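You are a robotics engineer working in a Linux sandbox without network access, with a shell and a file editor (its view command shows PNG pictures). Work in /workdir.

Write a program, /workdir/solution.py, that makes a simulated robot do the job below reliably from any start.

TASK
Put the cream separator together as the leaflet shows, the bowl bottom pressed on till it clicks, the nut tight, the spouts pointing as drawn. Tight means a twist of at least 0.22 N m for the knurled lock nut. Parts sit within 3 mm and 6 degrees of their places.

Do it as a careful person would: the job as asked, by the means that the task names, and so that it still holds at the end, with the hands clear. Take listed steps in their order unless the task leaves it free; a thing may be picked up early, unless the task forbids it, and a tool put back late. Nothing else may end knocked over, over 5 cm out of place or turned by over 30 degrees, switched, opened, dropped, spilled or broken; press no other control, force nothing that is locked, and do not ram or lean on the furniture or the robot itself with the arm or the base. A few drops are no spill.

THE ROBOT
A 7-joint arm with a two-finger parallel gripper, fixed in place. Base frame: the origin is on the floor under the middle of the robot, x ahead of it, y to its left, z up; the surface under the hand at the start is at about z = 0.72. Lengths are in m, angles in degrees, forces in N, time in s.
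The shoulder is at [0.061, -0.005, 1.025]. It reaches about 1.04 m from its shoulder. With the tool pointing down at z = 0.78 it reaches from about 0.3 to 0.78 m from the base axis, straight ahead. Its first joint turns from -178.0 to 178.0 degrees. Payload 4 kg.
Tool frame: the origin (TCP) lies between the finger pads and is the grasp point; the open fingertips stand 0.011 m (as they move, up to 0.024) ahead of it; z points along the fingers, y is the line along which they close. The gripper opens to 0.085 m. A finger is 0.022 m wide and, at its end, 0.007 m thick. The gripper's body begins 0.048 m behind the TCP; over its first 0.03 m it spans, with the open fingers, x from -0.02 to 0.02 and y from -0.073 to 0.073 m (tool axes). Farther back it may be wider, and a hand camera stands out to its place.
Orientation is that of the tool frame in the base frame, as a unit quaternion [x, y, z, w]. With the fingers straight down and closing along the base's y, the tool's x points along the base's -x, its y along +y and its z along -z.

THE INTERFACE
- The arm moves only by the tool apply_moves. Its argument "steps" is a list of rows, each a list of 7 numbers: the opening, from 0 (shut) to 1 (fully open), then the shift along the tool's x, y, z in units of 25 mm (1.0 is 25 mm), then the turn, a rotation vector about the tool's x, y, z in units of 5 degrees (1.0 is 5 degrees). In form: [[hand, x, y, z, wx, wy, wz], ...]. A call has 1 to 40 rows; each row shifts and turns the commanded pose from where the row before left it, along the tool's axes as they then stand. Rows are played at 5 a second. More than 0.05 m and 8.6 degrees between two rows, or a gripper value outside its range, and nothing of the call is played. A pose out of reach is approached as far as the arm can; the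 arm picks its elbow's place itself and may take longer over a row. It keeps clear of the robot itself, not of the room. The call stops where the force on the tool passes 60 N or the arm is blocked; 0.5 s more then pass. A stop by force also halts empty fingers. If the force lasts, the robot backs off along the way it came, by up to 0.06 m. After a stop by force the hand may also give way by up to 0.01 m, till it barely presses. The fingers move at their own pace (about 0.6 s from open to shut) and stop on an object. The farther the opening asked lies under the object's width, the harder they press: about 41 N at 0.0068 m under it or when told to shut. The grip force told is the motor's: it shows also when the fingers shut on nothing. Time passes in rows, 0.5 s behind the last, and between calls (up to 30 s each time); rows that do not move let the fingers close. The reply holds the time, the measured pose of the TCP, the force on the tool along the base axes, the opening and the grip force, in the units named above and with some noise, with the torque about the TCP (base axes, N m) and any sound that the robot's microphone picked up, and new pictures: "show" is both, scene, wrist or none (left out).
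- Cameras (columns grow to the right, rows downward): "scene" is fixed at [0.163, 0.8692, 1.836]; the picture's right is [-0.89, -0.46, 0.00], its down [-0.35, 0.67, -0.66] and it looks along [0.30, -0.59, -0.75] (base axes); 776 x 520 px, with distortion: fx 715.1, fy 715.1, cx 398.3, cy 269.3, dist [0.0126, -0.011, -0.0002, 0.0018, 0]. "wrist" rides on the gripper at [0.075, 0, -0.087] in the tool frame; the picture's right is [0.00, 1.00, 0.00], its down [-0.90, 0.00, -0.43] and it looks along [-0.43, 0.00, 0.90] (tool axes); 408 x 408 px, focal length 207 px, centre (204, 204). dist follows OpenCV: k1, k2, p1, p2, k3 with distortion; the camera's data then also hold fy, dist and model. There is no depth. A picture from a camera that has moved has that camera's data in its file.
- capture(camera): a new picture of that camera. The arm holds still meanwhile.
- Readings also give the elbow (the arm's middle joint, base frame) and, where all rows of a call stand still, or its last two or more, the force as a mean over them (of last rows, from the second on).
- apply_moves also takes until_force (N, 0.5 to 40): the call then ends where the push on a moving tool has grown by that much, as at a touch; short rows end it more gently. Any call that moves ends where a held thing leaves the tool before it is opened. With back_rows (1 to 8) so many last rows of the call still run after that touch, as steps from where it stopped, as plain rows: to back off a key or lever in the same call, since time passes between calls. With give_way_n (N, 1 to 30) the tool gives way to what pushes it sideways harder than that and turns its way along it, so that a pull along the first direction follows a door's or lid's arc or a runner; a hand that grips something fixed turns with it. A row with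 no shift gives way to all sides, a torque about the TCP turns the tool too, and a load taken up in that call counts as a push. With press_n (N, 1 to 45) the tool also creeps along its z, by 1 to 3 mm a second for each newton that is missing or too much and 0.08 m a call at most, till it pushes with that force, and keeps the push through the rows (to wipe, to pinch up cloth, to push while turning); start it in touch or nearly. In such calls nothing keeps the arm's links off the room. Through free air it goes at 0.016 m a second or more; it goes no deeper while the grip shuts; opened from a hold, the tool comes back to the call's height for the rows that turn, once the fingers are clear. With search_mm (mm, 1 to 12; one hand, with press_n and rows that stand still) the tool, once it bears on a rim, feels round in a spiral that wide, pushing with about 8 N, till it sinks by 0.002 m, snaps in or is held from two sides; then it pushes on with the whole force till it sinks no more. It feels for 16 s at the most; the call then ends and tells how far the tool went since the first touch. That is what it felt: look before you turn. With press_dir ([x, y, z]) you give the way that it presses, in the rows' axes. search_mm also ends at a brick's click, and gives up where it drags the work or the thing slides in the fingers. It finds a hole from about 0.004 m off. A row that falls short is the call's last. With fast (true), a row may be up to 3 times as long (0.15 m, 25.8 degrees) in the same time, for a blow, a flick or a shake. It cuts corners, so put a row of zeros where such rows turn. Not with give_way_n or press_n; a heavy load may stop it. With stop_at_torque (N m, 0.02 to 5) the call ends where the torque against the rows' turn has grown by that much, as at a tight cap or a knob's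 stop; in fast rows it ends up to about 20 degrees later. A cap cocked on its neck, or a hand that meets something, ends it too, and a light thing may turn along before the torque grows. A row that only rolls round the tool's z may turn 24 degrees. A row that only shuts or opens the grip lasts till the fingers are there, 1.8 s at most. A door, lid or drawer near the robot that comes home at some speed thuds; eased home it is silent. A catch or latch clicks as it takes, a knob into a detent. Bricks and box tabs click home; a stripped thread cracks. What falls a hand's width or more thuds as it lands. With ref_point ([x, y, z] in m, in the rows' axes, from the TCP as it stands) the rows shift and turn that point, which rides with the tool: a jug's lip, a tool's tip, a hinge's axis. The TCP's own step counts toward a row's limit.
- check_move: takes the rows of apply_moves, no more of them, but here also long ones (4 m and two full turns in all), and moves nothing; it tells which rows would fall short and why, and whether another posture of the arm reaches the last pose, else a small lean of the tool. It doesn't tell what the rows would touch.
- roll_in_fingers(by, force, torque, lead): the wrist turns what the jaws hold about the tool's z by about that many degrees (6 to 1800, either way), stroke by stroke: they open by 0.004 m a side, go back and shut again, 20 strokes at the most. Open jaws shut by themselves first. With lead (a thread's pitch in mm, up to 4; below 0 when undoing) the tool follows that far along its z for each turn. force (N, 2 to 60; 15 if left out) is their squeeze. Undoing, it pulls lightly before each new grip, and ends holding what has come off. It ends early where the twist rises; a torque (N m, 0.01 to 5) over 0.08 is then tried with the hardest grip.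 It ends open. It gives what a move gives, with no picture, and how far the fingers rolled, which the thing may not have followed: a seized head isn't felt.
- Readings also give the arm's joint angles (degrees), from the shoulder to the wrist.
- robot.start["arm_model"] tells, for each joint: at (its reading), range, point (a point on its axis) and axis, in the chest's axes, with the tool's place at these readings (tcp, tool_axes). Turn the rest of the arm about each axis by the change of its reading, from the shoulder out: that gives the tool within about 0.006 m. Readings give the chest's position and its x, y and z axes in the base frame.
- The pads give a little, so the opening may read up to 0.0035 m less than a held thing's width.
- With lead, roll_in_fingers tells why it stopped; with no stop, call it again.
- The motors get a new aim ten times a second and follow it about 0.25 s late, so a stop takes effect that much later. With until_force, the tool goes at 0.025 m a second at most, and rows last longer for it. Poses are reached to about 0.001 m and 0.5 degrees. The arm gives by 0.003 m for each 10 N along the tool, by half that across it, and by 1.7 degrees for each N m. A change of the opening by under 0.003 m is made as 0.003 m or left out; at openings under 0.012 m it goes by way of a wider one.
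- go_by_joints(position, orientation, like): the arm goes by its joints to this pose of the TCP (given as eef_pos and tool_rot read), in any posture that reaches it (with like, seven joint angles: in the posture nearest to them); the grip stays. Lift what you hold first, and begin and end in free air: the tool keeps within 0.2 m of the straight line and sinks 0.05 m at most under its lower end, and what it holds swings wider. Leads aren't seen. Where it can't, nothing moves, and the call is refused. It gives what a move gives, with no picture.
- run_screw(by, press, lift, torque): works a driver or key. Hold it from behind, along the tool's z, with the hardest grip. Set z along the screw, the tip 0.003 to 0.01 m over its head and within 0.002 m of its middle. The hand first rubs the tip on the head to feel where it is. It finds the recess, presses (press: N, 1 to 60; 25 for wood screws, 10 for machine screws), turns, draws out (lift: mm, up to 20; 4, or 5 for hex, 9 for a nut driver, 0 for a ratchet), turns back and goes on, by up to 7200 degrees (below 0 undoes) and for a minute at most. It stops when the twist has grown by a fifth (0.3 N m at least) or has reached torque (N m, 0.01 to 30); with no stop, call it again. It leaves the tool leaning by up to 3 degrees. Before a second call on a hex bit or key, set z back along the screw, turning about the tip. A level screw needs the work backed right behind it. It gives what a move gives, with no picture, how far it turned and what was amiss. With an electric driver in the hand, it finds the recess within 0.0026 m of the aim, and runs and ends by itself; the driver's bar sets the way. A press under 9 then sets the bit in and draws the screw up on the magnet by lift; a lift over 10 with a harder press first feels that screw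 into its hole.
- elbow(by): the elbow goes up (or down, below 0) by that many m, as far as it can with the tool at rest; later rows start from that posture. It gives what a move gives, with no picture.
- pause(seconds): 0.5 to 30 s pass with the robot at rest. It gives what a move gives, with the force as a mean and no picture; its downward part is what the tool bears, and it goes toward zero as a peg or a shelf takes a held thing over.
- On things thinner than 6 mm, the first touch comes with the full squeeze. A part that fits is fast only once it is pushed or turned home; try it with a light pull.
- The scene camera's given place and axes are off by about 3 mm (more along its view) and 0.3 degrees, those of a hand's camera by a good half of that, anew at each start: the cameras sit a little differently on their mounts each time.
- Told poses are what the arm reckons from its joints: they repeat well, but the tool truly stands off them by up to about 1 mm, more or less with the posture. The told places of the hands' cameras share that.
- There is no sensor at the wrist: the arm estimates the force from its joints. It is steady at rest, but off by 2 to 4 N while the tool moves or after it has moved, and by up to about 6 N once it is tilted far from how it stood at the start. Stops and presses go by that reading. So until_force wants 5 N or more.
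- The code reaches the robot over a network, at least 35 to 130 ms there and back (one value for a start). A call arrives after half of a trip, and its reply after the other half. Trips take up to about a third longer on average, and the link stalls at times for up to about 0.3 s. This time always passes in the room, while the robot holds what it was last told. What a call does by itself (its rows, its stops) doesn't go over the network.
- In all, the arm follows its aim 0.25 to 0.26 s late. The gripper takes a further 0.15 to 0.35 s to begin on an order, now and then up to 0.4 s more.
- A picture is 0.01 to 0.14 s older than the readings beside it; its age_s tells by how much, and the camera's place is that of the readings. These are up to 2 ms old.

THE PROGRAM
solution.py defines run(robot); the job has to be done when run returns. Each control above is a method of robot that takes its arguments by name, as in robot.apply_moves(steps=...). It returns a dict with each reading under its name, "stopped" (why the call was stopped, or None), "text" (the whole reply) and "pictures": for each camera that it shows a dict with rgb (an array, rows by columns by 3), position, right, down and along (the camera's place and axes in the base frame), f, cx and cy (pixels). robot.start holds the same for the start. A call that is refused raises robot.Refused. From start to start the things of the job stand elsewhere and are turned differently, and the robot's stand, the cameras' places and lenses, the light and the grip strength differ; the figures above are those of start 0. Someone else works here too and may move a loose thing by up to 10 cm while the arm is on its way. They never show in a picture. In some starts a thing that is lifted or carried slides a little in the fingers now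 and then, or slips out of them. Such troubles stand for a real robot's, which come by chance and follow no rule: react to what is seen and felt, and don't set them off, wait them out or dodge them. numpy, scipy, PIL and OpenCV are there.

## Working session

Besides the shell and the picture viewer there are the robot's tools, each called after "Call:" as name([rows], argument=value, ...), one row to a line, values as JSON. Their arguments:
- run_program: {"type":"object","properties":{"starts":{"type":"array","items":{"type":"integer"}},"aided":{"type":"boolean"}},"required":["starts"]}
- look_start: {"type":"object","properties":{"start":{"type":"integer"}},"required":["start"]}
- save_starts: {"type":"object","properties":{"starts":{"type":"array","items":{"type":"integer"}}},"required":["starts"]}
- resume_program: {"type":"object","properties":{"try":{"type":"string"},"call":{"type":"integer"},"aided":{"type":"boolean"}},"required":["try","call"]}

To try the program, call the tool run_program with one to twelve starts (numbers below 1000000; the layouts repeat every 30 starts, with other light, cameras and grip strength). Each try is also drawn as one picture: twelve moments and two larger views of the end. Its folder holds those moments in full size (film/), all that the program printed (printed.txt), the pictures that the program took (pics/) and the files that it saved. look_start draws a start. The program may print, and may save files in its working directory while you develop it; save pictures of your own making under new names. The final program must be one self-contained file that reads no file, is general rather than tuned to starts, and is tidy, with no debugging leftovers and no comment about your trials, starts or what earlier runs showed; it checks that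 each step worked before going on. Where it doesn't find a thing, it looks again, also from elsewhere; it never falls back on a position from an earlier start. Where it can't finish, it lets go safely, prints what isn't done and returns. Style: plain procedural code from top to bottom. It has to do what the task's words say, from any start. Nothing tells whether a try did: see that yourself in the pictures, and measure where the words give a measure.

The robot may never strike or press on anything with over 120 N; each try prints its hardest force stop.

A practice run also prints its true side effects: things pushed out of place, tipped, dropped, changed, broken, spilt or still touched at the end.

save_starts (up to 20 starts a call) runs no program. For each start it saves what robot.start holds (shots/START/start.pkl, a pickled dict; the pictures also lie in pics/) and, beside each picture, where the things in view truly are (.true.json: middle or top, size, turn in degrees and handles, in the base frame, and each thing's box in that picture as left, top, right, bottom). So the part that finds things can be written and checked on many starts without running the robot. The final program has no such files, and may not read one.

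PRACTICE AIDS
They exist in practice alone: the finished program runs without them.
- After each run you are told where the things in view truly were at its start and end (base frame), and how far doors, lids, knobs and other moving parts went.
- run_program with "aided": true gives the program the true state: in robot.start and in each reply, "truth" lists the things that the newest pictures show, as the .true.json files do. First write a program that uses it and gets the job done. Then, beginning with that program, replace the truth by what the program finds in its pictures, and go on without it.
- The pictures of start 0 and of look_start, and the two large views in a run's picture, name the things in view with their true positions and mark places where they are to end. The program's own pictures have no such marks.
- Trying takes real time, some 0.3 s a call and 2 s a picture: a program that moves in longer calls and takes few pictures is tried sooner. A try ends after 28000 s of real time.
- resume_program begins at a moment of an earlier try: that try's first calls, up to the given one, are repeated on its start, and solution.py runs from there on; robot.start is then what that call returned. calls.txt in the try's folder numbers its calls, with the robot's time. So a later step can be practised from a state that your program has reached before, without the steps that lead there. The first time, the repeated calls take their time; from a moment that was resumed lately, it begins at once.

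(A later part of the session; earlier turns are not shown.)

```bash
cd /workdir/dev; cat src/a_head.py src/b_shapes.py src/f_arm.py src/g_plan.py
```

```text
"""Assembles the cream separator as its leaflet shows.

Every part is described by its turned profile. The parts are found by fitting
their edges to pictures, taken in the order of the leaflet, measured in the
hand, set down by feel, and checked in their seats before the next one follows.
"""
import cv2
import numpy as np
from scipy.ndimage import maximum_filter
from scipy.optimize import linear_sum_assignment
from scipy.spatial.transform import Rotation

MM = 0.001
UP = np.array([0.0, 0.0, 1.0])
DOWN = np.diag([1.0, -1.0, -1.0, 1.0])          # turns an upright frame into a tool that points down
TABLE = 0.72                                    # height of the table
TRAY = 0.007                                    # thickness of the mats
WALL, CURTAINS = 0.6, 0.48                      # how far the wall and its curtains are to the right of the base
WINDOW = (-0.35, 0.27)                          # the stretch between the curtains, towards the base's front
SHOULDER = np.array([0.061, -0.005, 1.025])
WRIST = 0.31                                    # from the TCP back to the wrist
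SPAN = 0.085                                    # the gripper's full opening
CELL = 0.003                                    # mesh of the grid on which parts are searched for
FAINT = 0.01                                    # slope of brightness at which an edge begins to count
SEEN, CERTAIN = 0.35, 0.47                      # share of its edges that shows a part where expected, or anywhere

STATE = {}


# The parts, in mm from the middle of their feet. "solid" is the cross-section (radius, height),
# "rims" are circular edges (radius, height), "walls" are cylinders (radius, from, to), "lines"
# are straight edges, "tints" are circles (radius, height) of a known colour, and a "mark" is a
# coloured stretch that tells how a part is turned. Some parts start on a "rack" of that height,
# and all are first looked for where they "rest" between two heights.
PARTS = {
    "base": dict(
        solid=[(0, 0), (56, 0), (51.5, 78), (43.2, 78), (43.2, 86), (4.3, 86), (4.3, 99), (3, 100), (0, 100)],
        rims=[(51.6, 77.8), (43.2, 85.8), (43.3, 78), (3.2, 100), (4.6, 86.2)], walls=[(4.3, 87, 98)],
        lines=[((-66, -74, 7), (66, -74, 7)), ((-66, 74, 7), (66, 74, 7)),
               ((-66, -74, 7), (-66, 74, 7)), ((66, -74, 7), (66, 74, 7))],
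        tints=[(20, 86, "red"), (35, 86, "red")], mark=((61, -22, 47), (61, 22, 47), "black"), rests=(0, 0)),
    "bowl bottom": dict(
        solid=[(0, 0), (28, 0), (31, 9.3), (14.5, 20.4), (7.7, 20.4), (7.7, 71), (6.5, 72), (3.5, 72), (3.5, 40),
               (0, 40)],
        rims=[(31.1, 9.3), (14.6, 20.4), (3.5, 71.8), (6.6, 71.8)], walls=[(7.7, 22, 70)],
        tints=[(22, 16, "steel"), (1.5, 72, "dark")], rests=(0, 7)),
    "rubber ring": dict(
        solid=[(26.3, 1), (28.4, 0), (30.5, 1), (30.5, 3), (28.4, 4), (26.3, 3)],
        rims=[(30.6, 1.8), (26, 2)],
        tints=[(28.4, 3, "rubber"), (20, 3, "green")], rack=15, rests=(15, 15)),
    "cone disc": dict(
        solid=[(8.4, 8.5), (25, 0), (25, 2), (8.4, 10.5)],
        rims=[(25.1, 0.9), (8.4, 10.3)],
        tints=[(17, 6, "steel"), (2, 14, "green")], rack=18, rests=(18, 18)),
    "top disc": dict(
        solid=[(8.2, 8.5), (25, 0), (25, 2), (11.3, 10), (11.3, 21.4), (8.2, 21.4)],
        rims=[(25.1, 1.6), (8, 21.4), (11.4, 21.4)], walls=[(11.3, 12, 20)],
        tints=[(18, 6, "white")], rack=18, rests=(0, 18)),
    "bowl hood": dict(
        solid=[(27, 0), (30, 0), (30, 25.3), (15.6, 40), (15.6, 45.6), (11.3, 45.6), (11.3, 37), (27, 24)],
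        rims=[(30.1, 25.2), (11.2, 45.6), (15.6, 45.4), (30, 0), (27, 0.5)], walls=[(30, 1, 24)],
        tints=[(22, 34, "steel"), (5, 46, "dark")], rests=(0, 7)),
    "lock nut": dict(
        solid=[(8.3, 0), (16, 0), (16, 10), (15.5, 12), (8.2, 12)],
        rims=[(15.5, 11.8), (8, 11.9), (16, 1.1), (8.3, 0.3)], walls=[(16.1, 1, 10)],
        tints=[(11.5, 12, "brass"), (3, 12, "dark")], rests=(0, 7)),
    "skim milk spout": dict(
        solid=[(44, 0), (47.7, 0), (47.7, 54), (55, 54), (55, 77), (51.5, 77), (51.5, 59), (38, 59),
               (27, 73.2), (23.2, 73.2), (35, 56), (44, 56)],
        rims=[(55.2, 76.7), (51.4, 76.4), (23.2, 73), (27.2, 73.2), (47.7, 0), (54.8, 54.5)],
        walls=[(55, 55, 76), (47.7, 1, 52)],
        lines=[((57, -13, 70), (121, -9, 58)), ((57, 13, 70), (121, 9, 58))],
        tints=[(44, 60, "blue"), (32, 67, "blue")], mark=((66, 0, 66), (114, 0, 58), "blue"), rests=(0, 7)),
    "cream spout": dict(
        solid=[(46, 0), (50, 0), (50, 5), (55, 5), (55, 29), (51.5, 29), (51.5, 10), (35.7, 10), (23.2, 23.2),
               (19.2, 23.2), (33, 7), (46, 7)],
        rims=[(55.3, 29), (51.3, 28.6), (19.1, 23), (23.4, 23.2), (35.7, 10), (54.5, 5.6)], walls=[(55.1, 6, 28)],
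        lines=[((57, -10, 22), (121, -6, 10)), ((57, 10, 22), (121, 6, 10))],
        tints=[(29, 17, "yellow")], mark=((66, 0, 19), (114, 0, 10), "yellow"), rests=(0, 7)),
    "float chamber": dict(
        solid=[(2.5, 0), (50, 0), (50, 6), (55, 6), (55, 35), (51.5, 35), (51.5, 10), (33, 10), (33, 15),
               (30, 15), (30, 10), (2.5, 10)],
        rims=[(55.3, 35), (51.3, 34.4), (2.6, 9.9), (33, 15.3), (55, 6.4)], walls=[(55.1, 7, 34)],
        tints=[(15, 10, "steel")], rests=(0, 7)),
    "float": dict(
        solid=[(0, 0), (28, 0), (28, 14), (8, 15), (8, 17), (0, 17)],
        rims=[(27.8, 13.8), (8, 16), (27.6, 1.2)], walls=[(27.9, 2, 13)],
        tints=[(18, 15, "orange"), (4, 17, "orange")], rests=(0, 7)),
    "milk tank": dict(
        solid=[(5.5, 0), (50, 0), (50, 5), (58, 6), (74, 22), (80.5, 82), (76.8, 82), (70, 24), (55, 9), (11, 9),
               (8.5, 20.5), (5.5, 20.5)],
        rims=[(81, 82), (76.4, 82), (5.5, 20.5)],
        tints=[(35, 9, "steel"), (2, 20.5, "dark")], rests=(0, 7)),
    "tap pin": dict(
        solid=[(0, 0), (4, 0), (4, 13), (9.6, 13), (9.6, 16), (4, 21), (4, 79), (9.6, 80), (9.6, 97), (0, 97)],
        rims=[(9.6, 95.5), (9.4, 79.5), (9.8, 15)], walls=[(9.6, 81, 94), (4, 22, 78)],
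        tints=[(5, 97, "black"), (2, 60, "black"), (2, 35, "black")], rack=8, rests=(6, 9)),
    "peg": dict(solid=[(0, 0), (12, 0), (12, 32), (0, 32)], rims=[(12, 32)]),
    "rails": dict(solid=[(0, 0), (38, 0), (38, 15), (0, 15)], rims=[(38, 15)]),
    "finger pads": dict(
        solid=[(0, 0)], rims=[],
        lines=[((x, side * y, z), (u, side * v, w)) for side in (-1, 1) for x, y, z, u, v, w in (
            (-11, 42.8, 5, -11, 42.8, -21), (-10, 41.3, 7, 11, 40.9, 7),
            (11.3, 41, 7, 11.3, 50, 7), (11, 44, 7, 11, 44, -24))]),
}

# The parts in the order of the leaflet.
ORDER = ["bowl bottom", "rubber ring"] + 6 * ["cone disc"] + [
    "top disc", "bowl hood", "lock nut", "skim milk spout", "cream spout", "float chamber", "float",
    "milk tank", "tap pin"]

# The room that a part takes, as upright cylinders (offset along x, radius, from, to), where one is too coarse.
BULK = {
    "base": [(0, 57, 0, 86), (0, 5, 0, 100), (0, 90, 0, 9), (40, 38, 0, 50)],
    "bowl bottom": [(0, 31, 0, 20), (0, 8, 0, 72)],
    "top disc": [(0, 25, 0, 8), (0, 12, 0, 22)],
    "bowl hood": [(0, 30, 0, 30), (0, 18, 0, 46)],
    "skim milk spout": [(0, 56, 0, 77), (66, 14, 54, 72), (88, 14, 52, 68), (110, 14, 48, 64)],
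    "cream spout": [(0, 56, 0, 29), (66, 12, 6, 24), (88, 12, 4, 20), (110, 14, 0, 16)],
}

# How the parts are held, in mm and the best way first: by a stretch of that "width", across the middle or
# on a "wall" of that radius, at the height "waist" and with the fingertips "depth" beyond it. The jaws open
# by "play", and the hand may lean from the part's axis by "slant" degrees.
GRIPS = {
    "bowl bottom": [dict(width=15.4, waist=waist, depth=depth, play=14, slant=120)
                    for waist, depth in ((34, 12), (45, 5))],
    "rubber ring": [dict(width=6, wall=28.4, waist=2, depth=depth, play=7, slant=30) for depth in (4.5, 1.2, -0.6)],
    "cone disc": [dict(width=50, waist=1, depth=depth, play=10, slant=180) for depth in (8, 4, 0.4, -1.5)],
    "top disc": [dict(width=22, waist=17, depth=5, play=14, slant=30),
                 dict(width=50, waist=1, depth=5, play=10, slant=180)],
    "bowl hood": [dict(width=60, waist=16, depth=depth, play=10, slant=180) for depth in (8, 2)],
    "lock nut": [dict(width=32, waist=7, depth=depth, play=10, slant=90) for depth in (4.5, 1, -1)],
    "skim milk spout": [dict(width=4, wall=53, waist=70, depth=8, play=10, slant=45)],
    "cream spout": [dict(width=4, wall=53, waist=22, depth=9, play=10, slant=45)],
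    "float chamber": [dict(width=4, wall=53, waist=26, depth=11, play=12, slant=45)],
    "float": [dict(width=56, waist=9, depth=depth, play=9, slant=180) for depth in (6, 1.5)],
    "milk tank": [dict(width=5, wall=78, waist=70, depth=12, play=16, slant=45)],
    "tap pin": [dict(width=width, waist=waist, depth=depth, play=play, slant=120)
                for width, waist, depth, play in ((19, 87, 9, 14), (19, 87, 4, 14), (19, 87, 2, 6), (8, 30, 4, 14))],
}
SQUEEZE = 9                                     # the jaws shut by so many mm under the width

# Where the parts go: the part that takes them, the height of their feet over the table in mm when they
# are seated and when they begin to fit closely, how far over the seat the fingertips have to stay
# ("floor"), which way they point from the base's front, and how far the hand may lean, if not 30 degrees.
SEATS = {
    "bowl bottom": dict(on="base", height=87.7, mouth=100),
    "rubber ring": dict(on="bowl bottom", height=96.5, mouth=121, floor=23),
    "cone disc": dict(on="bowl bottom", height=100, mouth=152, floor=2),
    "top disc": dict(on="bowl bottom", height=120.6, mouth=152),
    "bowl hood": dict(on="bowl bottom", height=100.3, mouth=123),
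    "lock nut": dict(on="bowl bottom", height=157, mouth=160),
    "skim milk spout": dict(on="bowl hood", height=78, mouth=90, points=-90),
    "cream spout": dict(on="skim milk spout", height=147.7, mouth=155, points=0),
    "float chamber": dict(on="cream spout", height=170, mouth=177),
    "float": dict(on="float chamber", height=179.8, mouth=186, floor=7.2),
    "milk tank": dict(on="float chamber", height=199.5, mouth=205),
    "tap pin": dict(on="milk tank", height=207, mouth=220, slant=75),
}
DISC_STEP = 3.45                                # by so many mm each cone disc sits over the one before
NUT_TRAVEL, NUT_PITCH = 11, 2                   # mm that the nut goes down its thread, in all and with each turn
NUT_TWIST = 0.35                                # N m

# Ranges of log(red / green), log(blue / green) and log(brightness).
TINTS = dict(
    black=((-0.3, -0.2, -9), (0.3, 0.5, -0.7)), dark=((-9, -9, -9), (9, 9, -0.6)),
    blue=((-2, 0.25, -9), (-0.35, 1, 1)), brass=((0.05, -1.6, -1.4), (0.5, -0.6, 1)),
    green=((-0.7, -0.2, -1.5), (-0.1, 0.05, 1)), orange=((0.18, -1.5, -0.4), (0.7, -0.25, 1)),
    red=((0.3, -0.15, -1.3), (1.4, 0.15, 1)), rubber=((0.22, -0.35, -1), (0.9, 0, 1)),
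    steel=((-0.12, -0.08, -1.2), (0.08, 0.08, 1)), white=((-0.07, -0.07, -0.3), (0.07, 0.07, 1)),
    yellow=((0, -1.6, -9), (0.35, -0.35, 1)))

# The leaflet: its width, and how far back and up its upper edge lies from the lower one.
SHEET = (0.42, 0.177, 0.238)
def arm_at(angles):
    """The tool's pose at these joint angles, and a point on each joint's axis with that axis."""
    model = STATE["robot"].start["arm_model"]
    frame, points, axes = pose(STATE["reading"]["chest position"]), [], []
    for angle, at, point, axis in zip(angles, model["at"], np.array(model["point"]), np.array(model["axis"])):
        points.append(apply(frame, point))
        axes.append(frame[:3, :3] @ axis)
        turn = rot(axis / np.linalg.norm(axis) * np.radians(angle - at))
        frame = frame @ pose(point - turn @ point, turn)
    return frame @ pose(model["tcp"], np.transpose(model["tool_axes"])), np.array(points), np.array(axes)


def joints_for(target):
    """Joint angles that reach this pose with the elbow up, or None."""
    reach = np.linalg.norm(apply(target, -WRIST * UP) - SHOULDER)
    if not 0.27 < reach < 0.722:
        return None
    angles = np.array([bearing(target), 35, 0, 75, 0, 65, wrap(heading(target @ DOWN) - bearing(target))])
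    for _ in range(40):
        frame, points, axes = arm_at(angles)
        error = np.r_[target[:3, 3] - frame[:3, 3], 0.3 * rotvec(target[:3, :3] @ frame[:3, :3].T)]
        if np.linalg.norm(error) < 3e-4:
            angles = wrap(angles)
            low, high = np.transpose(STATE["robot"].start["arm_model"]["range"])
            return angles if (angles > low + 4).all() and (angles < high - 4).all() else None
        slope = np.r_[np.cross(axes, frame[:3, 3] - points).T, 0.3 * axes.T] * [1, 1, 0, 1, 1, 1, 1]
        step = np.degrees(slope.T @ np.linalg.solve(slope @ slope.T + 1e-4 * np.eye(6), error))
        angles = angles + step * min(1, 25 / abs(step).max())
    return None


def bearing(frame):
    """The direction in which the shoulder sees this place."""
    return np.degrees(np.arctan2(frame[1, 3] - SHOULDER[1], frame[0, 3] - SHOULDER[0]))


def hand_over(place, tilt=0, turn=0):
    """The tool at this place with the camera on its outer side, leaning outward and turned by so much."""
    return pose(place, rot_z(bearing(pose(place))) @ rot([0, -np.radians(tilt), 0]) @ rot_z(turn)) @ DOWN


def in_reach(frame):
    """The same pose, drawn in towards the shoulder or pushed out from it as far as the arm needs."""
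    outward = rot_z(bearing(frame))[:, 0]
    for shift in sorted(np.arange(-0.3, 0.15, 0.02), key=abs):
        if joints_for(shifted(frame, outward * shift)) is not None:
            return shifted(frame, outward * shift)
    return None


def hand_balls(width):
    """Balls (x, y, z, radius) in the tool frame that fill the fingers, the gripper, its camera and the wrist."""
    tip, gap = fingertip(width) / MM, width / 2 / MM
    finger = [(x, gap + 3.7, tip - back, 4) for x in (-7.5, 0, 7.5) for back in (3.7, 11, 19)]
    finger += [(x, gap + 8, tip - 30, 8) for x in (-4, 4)]
    finger += [(0, gap + 19, tip - 46, 14), (0, 0.55 * gap + 36, tip - 65, 14), (0, 50, -82, 18)]
    body = [(0, 0, -88, 38), (0, 0, -125, 42), (80, 0, -97, 34), (45, 0, -128, 30)]
    body += [(0, 0, z, 48) for z in (-170, -210, -250, -290)]
    return np.array(finger + [(x, -y, z, r) for x, y, z, r in finger] + body) * MM


def part_balls(name, grip):
    """Small balls in the tool frame around a part that the hand holds."""
    rings = [circle(radius, height, 16) + [x, 0, 0] for x, radius, low, high in PARTS[name]["bulk"]
             for height in (low, (low + high) / 2, high)]
    points = apply(grip, np.vstack([np.zeros(3), *rings]) * MM)
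    return np.c_[points, np.full(len(points), MM)]


def room_around(centres, radii, skip=()):
    """How near each of these sets of balls comes to the table, the leaflet, the wall and the things."""
    gap = np.where(radii > 0.01, centres[..., 2] - TABLE - TRAY, 1.0)
< truncated lines 248-258 >
...imum(gap, np.max([(z * back - x * up) / np.hypot(back, up), abs(y) - width / 2, z - up], 0) - 0.008)
        front, right, _ = np.moveaxis(apply(inverse(STATE["table"]), centres), 2, 0)
        beside = np.minimum(front - WINDOW[0], WINDOW[1] - front)
        gap = np.minimum(gap, np.minimum(WALL - right, np.maximum(CURTAINS - right, beside)))
    return (gap - radii).min(1)


def clearance(tools, balls, skip=()):
    """The room around these balls in the tool frame at each of these poses of the tool."""
    tools = np.asarray(tools)
    return room_around(np.einsum("pij,nj->pni", tools[:, :3, :3], balls[:, :3]) + tools[:, None, :3, 3],
                       balls[:, 3], skip)


def hand_clearance(tools, width=None):
    """The room around the hand and what it holds at each of these poses."""
    balls, held = hand_balls(width or STATE["reading"]["width"]), STATE["held"]
    if held:
        balls = np.vstack([balls, part_balls(held["name"], STATE["grip"])])
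    return clearance(tools, balls, [held])


def forearm_clearance(postures):
    joints = np.array([arm_at(angles)[1] for angles in postures])
    return room_around(np.linspace(joints[:, 3], joints[:, 5], 7, axis=1), np.full(7, 0.055))


def reachable(targets):
    """Whether the arm reaches all these poses with its forearm clear."""
    for target in targets:
        angles = joints_for(target)
        if angles is None or forearm_clearance([angles])[0] < 0.005:
            return False
    return True


def call(control, **arguments):
    """Uses one of the robot's controls and keeps its reading; a refusal counts as a stop."""
    try:
        STATE["reading"] = getattr(STATE["robot"], control)(**arguments)
    except STATE["robot"].Refused as refusal:
        STATE["reading"] = dict(STATE["reading"], stopped=f"refused: {refusal}", heard=None)
    STATE["sounds"] += STATE["reading"].get("heard") or ""
    return STATE["reading"]


def tool():
    return pose(STATE["reading"]["eef_pos"], Rotation.from_quat(STATE["reading"]["tool_rot"]).as_matrix())


def still(rows):
    return [[STATE["opening"], 0, 0, 0, 0, 0, 0]] * rows


def look():
    reading = call("apply_moves", steps=still(1), show="wrist")
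    return make_view(reading["pictures"]["wrist"], tool(), reading["width"])


def set_opening(width):
    opening = float(np.clip(width / SPAN, 0, 1))
    if opening != STATE["opening"]:
        STATE["opening"] = opening
        call("apply_moves", steps=still(2))


def move(target, pace=0.03, **options):
    """Goes straight to this pose in rows of at most this length; tells why it was stopped, or None."""
    for _ in range(2):
        start = STATE["aim"]
        way, turn = target[:3, 3] - start[:3, 3], rotvec(start[:3, :3].T @ target[:3, :3])
        count = int(min(max(np.linalg.norm(way) / pace, np.degrees(np.linalg.norm(turn)) / 6), 39)) + 1
        rows = [[STATE["opening"], *(way @ start[:3, :3] @ rot(turn * i / count) / count / 0.025),
                 *(np.degrees(turn) / count / 5)] for i in range(count)]
        stopped = call("apply_moves", steps=np.array(rows).tolist(), **options)["stopped"]
        share = np.clip((tool() - start)[:3, 3] @ way / (way @ way + 1e-12), 0, 1) if stopped else 1
        STATE["aim"] = pose(start[:3, 3] + share * way, start[:3, :3] @ rot(share * turn))
        if np.linalg.norm((tool() - STATE["aim"])[:3, 3]) < 0.004:
            break
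        STATE["aim"] = tool()
        if stopped:
            break
    return stopped


def rise(by, pace=0.03, **options):
    return move(shifted(STATE["aim"], UP * by), pace, **options)


def back_off():
    """Goes straight up till the hand, with what it holds or else wide open, is clear of everything."""
    heights = np.arange(0.04, 0.2, 0.01)
    room = hand_clearance([shifted(tool(), UP * height) for height in heights], None if STATE["held"] else SPAN)
    return rise(heights[np.argmax(room >= min(0.012, room.max()))], 0.02)


def feel(control, **arguments):
    """Uses a control that finds its own way, and goes on from where it ends."""
    reading = call(control, **arguments)
    STATE["aim"] = tool()
    return reading


def swing(target, angles):
    orientation = Rotation.from_matrix(target[:3, :3]).as_quat()
    stopped = call("go_by_joints", position=target[:3, 3].tolist(), orientation=orientation.tolist(),
                   like=angles.tolist())["stopped"]
    STATE["aim"] = tool() if stopped else target
    return stopped


def way_to(target, upright):
    """Poses and postures on the lowest clear way to the target, with the hand upright halfway if asked; or None."""
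    start, ways = tool(), []
    for height in (0, 0.9, 0.96, 1.02, 1.08, 1.14, 1.2)[upright:]:
        leave, come = ([in_reach(at_height(end, height))] * bool(height > end[2, 3] + 0.01) for end in (start, target))
        halfway = [in_reach(hand_over([*(start + target)[:2, 3] / 2, height]))] if upright else []
        stops = leave + halfway + come + [target]
        angles = [None if stop is None else joints_for(stop) for stop in stops]
        if all(a is not None for a in angles):
            legs = zip([STATE["reading"]["joint angles"]] + angles, angles)
            postures = np.vstack([np.linspace(a, b, 30) for a, b in legs])
            path = np.array([arm_at(posture)[0] for posture in postures])
            room = np.minimum(hand_clearance(path), forearm_clearance(postures))
            near_ends = [room[i] + 0.1 * np.linalg.norm(path[:, :2, 3] - path[i, :2, 3], axis=1) for i in (0, -1)]
            ways.append(((room - np.minimum(np.min(near_ends, 0), 0.025)).min(), list(zip(stops, angles))))
            if ways[-1][0] > -0.003:
                break
    return max([(-0.015, None), *ways], key=lambda way: way[0])[1]


def travel(target):
    """Goes to a pose in free air; tells why it did not get there, or None."""
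    if target is None or hand_clearance([target])[0] < -0.002:
        return "there is no room for the hand"
    for upright in (False, True):
        way = way_to(target, upright)
        trouble = None if way else "refused: there is no clear way"
        for stop, angles in way or []:
            trouble = trouble or swing(stop, angles)
        if trouble is None or "refused" not in trouble:
            break
    return trouble
def thing_named(name):
    return next(thing for thing in STATE["things"] if thing["name"] == name)


def tower():
    """The base and the parts that are on it."""
    return [thing for thing in STATE["things"] if thing["done"]]


def tower_top():
    return max(thing["frame"][2, 3] + PARTS[thing["name"]]["height"] for thing in tower())


def seat_of(thing):
    """Where the part belongs: on the part that takes it and, within their play, on the separator's axis."""
    seat = SEATS[thing["name"]]
    place, bowl = thing_named(seat["on"])["frame"][:2, 3], thing_named("bowl bottom")
    if bowl["done"]:
        drift = bowl["frame"][:2, 3] - place
        place = place + drift * MM / max(np.linalg.norm(drift), MM)
    discs = sum(other["name"] == thing["name"] and other is not thing for other in tower())
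    return pose([*place, TABLE + (seat["height"] + discs * DISC_STEP) * MM],
                rot_z(heading(thing_named("base")["frame"]) + seat.get("points", 0)))


def on_tower(thing):
    return apart(thing["frame"], thing_named("base")["frame"]) < 0.03 and thing["frame"][2, 3] > TABLE + 0.06


def holds(frame, grip, tilt, side):
    """Poses of the tool, in the frame of a part that lies so, that grip it at this tilt from all around."""
    waist = np.array([0, side * grip.get("wall", 0), grip["waist"]]) * MM
    found = []
    for turn in range(0, 360, 10):
        hold = pose(axes=rot_z(turn)) @ pose(waist, rot([0, -np.radians(tilt), 0])) @ DOWN
        lower_corner = -np.clip(14 * (frame @ hold)[2, 0], -5, 5)
        found.append(hold @ pose(-np.array([lower_corner, 0, fingertip(grip["width"] * MM) / MM - grip["depth"]]) * MM))
    return np.array(found)


def approach(frame, target):
    """The direction from which the tool comes to this pose to grip a part that lies so."""
    way = frame[:3, 2] if lean(frame) < 25 else UP - target[:3, 2]
    return way / np.linalg.norm(way)


def crowding(gap):
    """The cost of passing things this closely."""
    return np.where(gap < 0.001, 55 - 4 * gap / MM, 6 * np.maximum(1 - gap / 0.02, 0) ** 2)


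def twisting(tools):
    """The cost of turning the camera away from the hand's outer side."""
    return np.array([(wrap(heading(at @ DOWN) - bearing(at)) / 100) ** 2 for at in tools])


def clearance_at_tower(tools, width, thing):
    """The room for the hand at the separator, which only its fingers may come close to."""
    balls = hand_balls(width)
    body = clearance(tools, balls[balls[:, 3] > 0.02], [thing])
    return np.where(body < 0.001, body, clearance(tools, balls, tower() + [thing]))


def plan_seating(thing, grip, hold):
    """How to turn the seat's frame for a part held in this way: the cost and the part's pose, or None."""
    seat = seat_of(thing)
    slant = lean(hold @ DOWN)
    if slant > SEATS[thing["name"]].get("slant", 30) + 12:
        return None
    over = max(tower_top() - seat[2, 3], 0) + 0.035
    turns = [0] if "points" in SEATS[thing["name"]] else np.arange(0, 360, 15) + bearing(seat) - heading(seat)
    frames = np.array([seat @ pose(axes=rot_z(turn)) for turn in turns])
    tools = frames @ hold
    costs = crowding(clearance_at_tower(tools, grip["width"] * MM, thing)) + twisting(tools) + slant / 10
    for i in np.argsort(costs):
        if costs[i] < 55 and reachable([tools[i], shifted(tools[i], UP * over)]):
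            return costs[i], frames[i]
    return None


def plan_setting_down(thing, grip, hold):
    """Where to let go of a part held in this way, in the open and if possible so that it comes to stand upright.

    Gives the cost and the part's pose, or None.
    """
    name = thing["name"]
    balls = np.vstack([hand_balls((grip["width"] + grip["play"]) * MM), part_balls(name, inverse(hold))])
    spots = apply(STATE["table"], np.array([(x, y, 0.02) for x in np.arange(-0.2, 0.16, 0.05)
                                            for y in np.arange(-0.45, 0.46, 0.05)]))
    room = room_around(np.stack([spots, spots + UP * 0.2], 1), np.array([0, 0.04]), [thing])
    spot_costs = 8 * np.exp((PARTS[name]["radius"] - room) / 0.04)
    spot_costs += 4 * np.linalg.norm(spots - thing["frame"][:3, 3], axis=1)
    spot_costs += 20 * np.maximum(np.linalg.norm((spots - SHOULDER)[:, :2], axis=1) - 0.62, 0)
    postures = [(12 + abs(tilt) / 6, rot(hold[:3, 1] * np.radians(tilt))) for tilt in (0, 20, -20, 40, -40, 52, -52, 64, -64)]
    frames, costs = [], []
    for cost, axes in postures + [(42, thing["frame"][:3, :3])]:
        heights = apply(pose(axes=axes) @ hold, balls[:, :3])[:, 2] - balls[:, 3] - 0.006 * (balls[:, 3] > 0.01)
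        drop = extent(name, pose(axes=axes))[0] - heights.min()
        for i in np.argsort(spot_costs)[:16] if drop < 0.04 and lean(pose(axes=axes) @ hold @ DOWN) < 80 else []:
            frames += [pose([*spots[i, :2], TABLE + TRAY - heights.min()], rot_z(turn) @ axes) for turn in range(0, 360, 20)]
            costs += 18 * [cost + drop / 0.008 + spot_costs[i]]
    if not frames:
        return None
    tools = np.array(frames) @ hold
    costs = costs + crowding(clearance(tools, balls, [thing])) + twisting(tools)
    for i in np.argsort(costs)[:300]:
        if costs[i] < 55 and reachable([tools[i], shifted(tools[i], UP * 0.06)]):
            return costs[i], frames[i]
    return None


def fingertips(grip):
    """The corners of the area in the tool frame that the fingertips sweep as they take this grip."""
    return np.array([(x, side * y * MM, fingertip(grip["width"] * MM)) for x in (-0.0112, 0.0112) for side in (-1, 1)
                     for y in (grip["width"] / 2, (grip["width"] + grip["play"]) / 2 + 9)])


def ground_gap(thing, tools, corners, views):
    """How far these corners of the tool stay over the table, or over a mat where the views show no wood."""
    points = np.vstack([apply(at, corners) for at in tools])
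    spots = np.c_[points[:, :2], np.full(len(points), TABLE + TRAY)]
    votes = np.zeros(len(points))
    for view in views if points[:, 2].min() < TABLE + TRAY + 0.003 else []:
        free = in_sight(view, spots) & ~behind_part(thing["name"], thing["frame"], spots, camera(view)[:3, 3])
        colours = sample(view["rgb"], project(view, spots)[None])[0] + 0.02
        votes += free * np.sign(colours[:, 0] / colours[:, 1] - 1.04)
    return (points[:, 2] - TABLE - TRAY * (votes <= 0)).reshape(len(tools), -1).min(1)


def cost_of_taking(thing, grip, tools, views):
    """What speaks against gripping the part with the tool at each of these poses."""
    width = (grip["width"] + grip["play"]) * MM
    racks = [rack for rack in STATE["racks"] if apart(rack["frame"], thing["frame"]) < 0.007]
    gaps = []
    for back in (0, 0.03, 0.06):
        poses = [shifted(at, approach(thing["frame"], at) * back) for at in tools]
        gaps.append(clearance_at_tower(poses, width, thing) if on_tower(thing) else
                    clearance(poses, hand_balls(width), [thing] + racks))
    costs = crowding(np.min(gaps, 0)) + crowding(8 * ground_gap(thing, tools, fingertips(grip), views))
    costs += twisting(tools) + [lean(at @ DOWN) / 10 for at in tools]
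    if any(rack["name"] == "rails" for rack in racks):
        costs += 60 * (tools[:, :3, 1] @ STATE["table"][:3, 1]) ** 2
    for tried in thing["tried"]:
        costs += 4 * np.maximum(tools[:, :3, 0] @ tried[:3, 0], 0) ** 8
    return costs


def plan_grip(thing, views):
    """The grip, and the tool's pose in the part's frame, that suit best both taking the part and placing it."""
    frame = thing["frame"]
    options = []
    for rank, grip in enumerate(GRIPS[thing["name"]]):
        for tilt in (0, 10, 20, 30, -15, -30, *range(45, 181, 15), *range(-45, -180, -15)):
            near_enough = abs(tilt) <= grip["slant"] and abs(abs(tilt) - lean(frame)) < 72
            for side in ((1, -1) if "wall" in grip else (1,)) if near_enough else ():
                around = holds(frame, grip, tilt, side)
                costs = cost_of_taking(thing, grip, frame @ around, views) + 2 * rank
                options += [(cost, grip, hold, (rank, tilt, side)) for cost, hold in zip(costs, around)]
    least, best, ends = 75, (None, None), {}
    for cost, grip, hold, kind in sorted(options, key=lambda option: option[0]):
        target = frame @ hold
        if cost + ends.get(kind, 0) < least and reachable([target, shifted(target, approach(frame, target) * 0.07)]):
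            end = plan_seating(thing, grip, hold) or plan_setting_down(thing, grip, hold) or [99]
            if "mark" not in PARTS[thing["name"]] or end[0] == 99:
                ends[kind] = end[0]
            if cost + end[0] < least:
                least, best = cost + end[0], (grip, hold)
    return best
```

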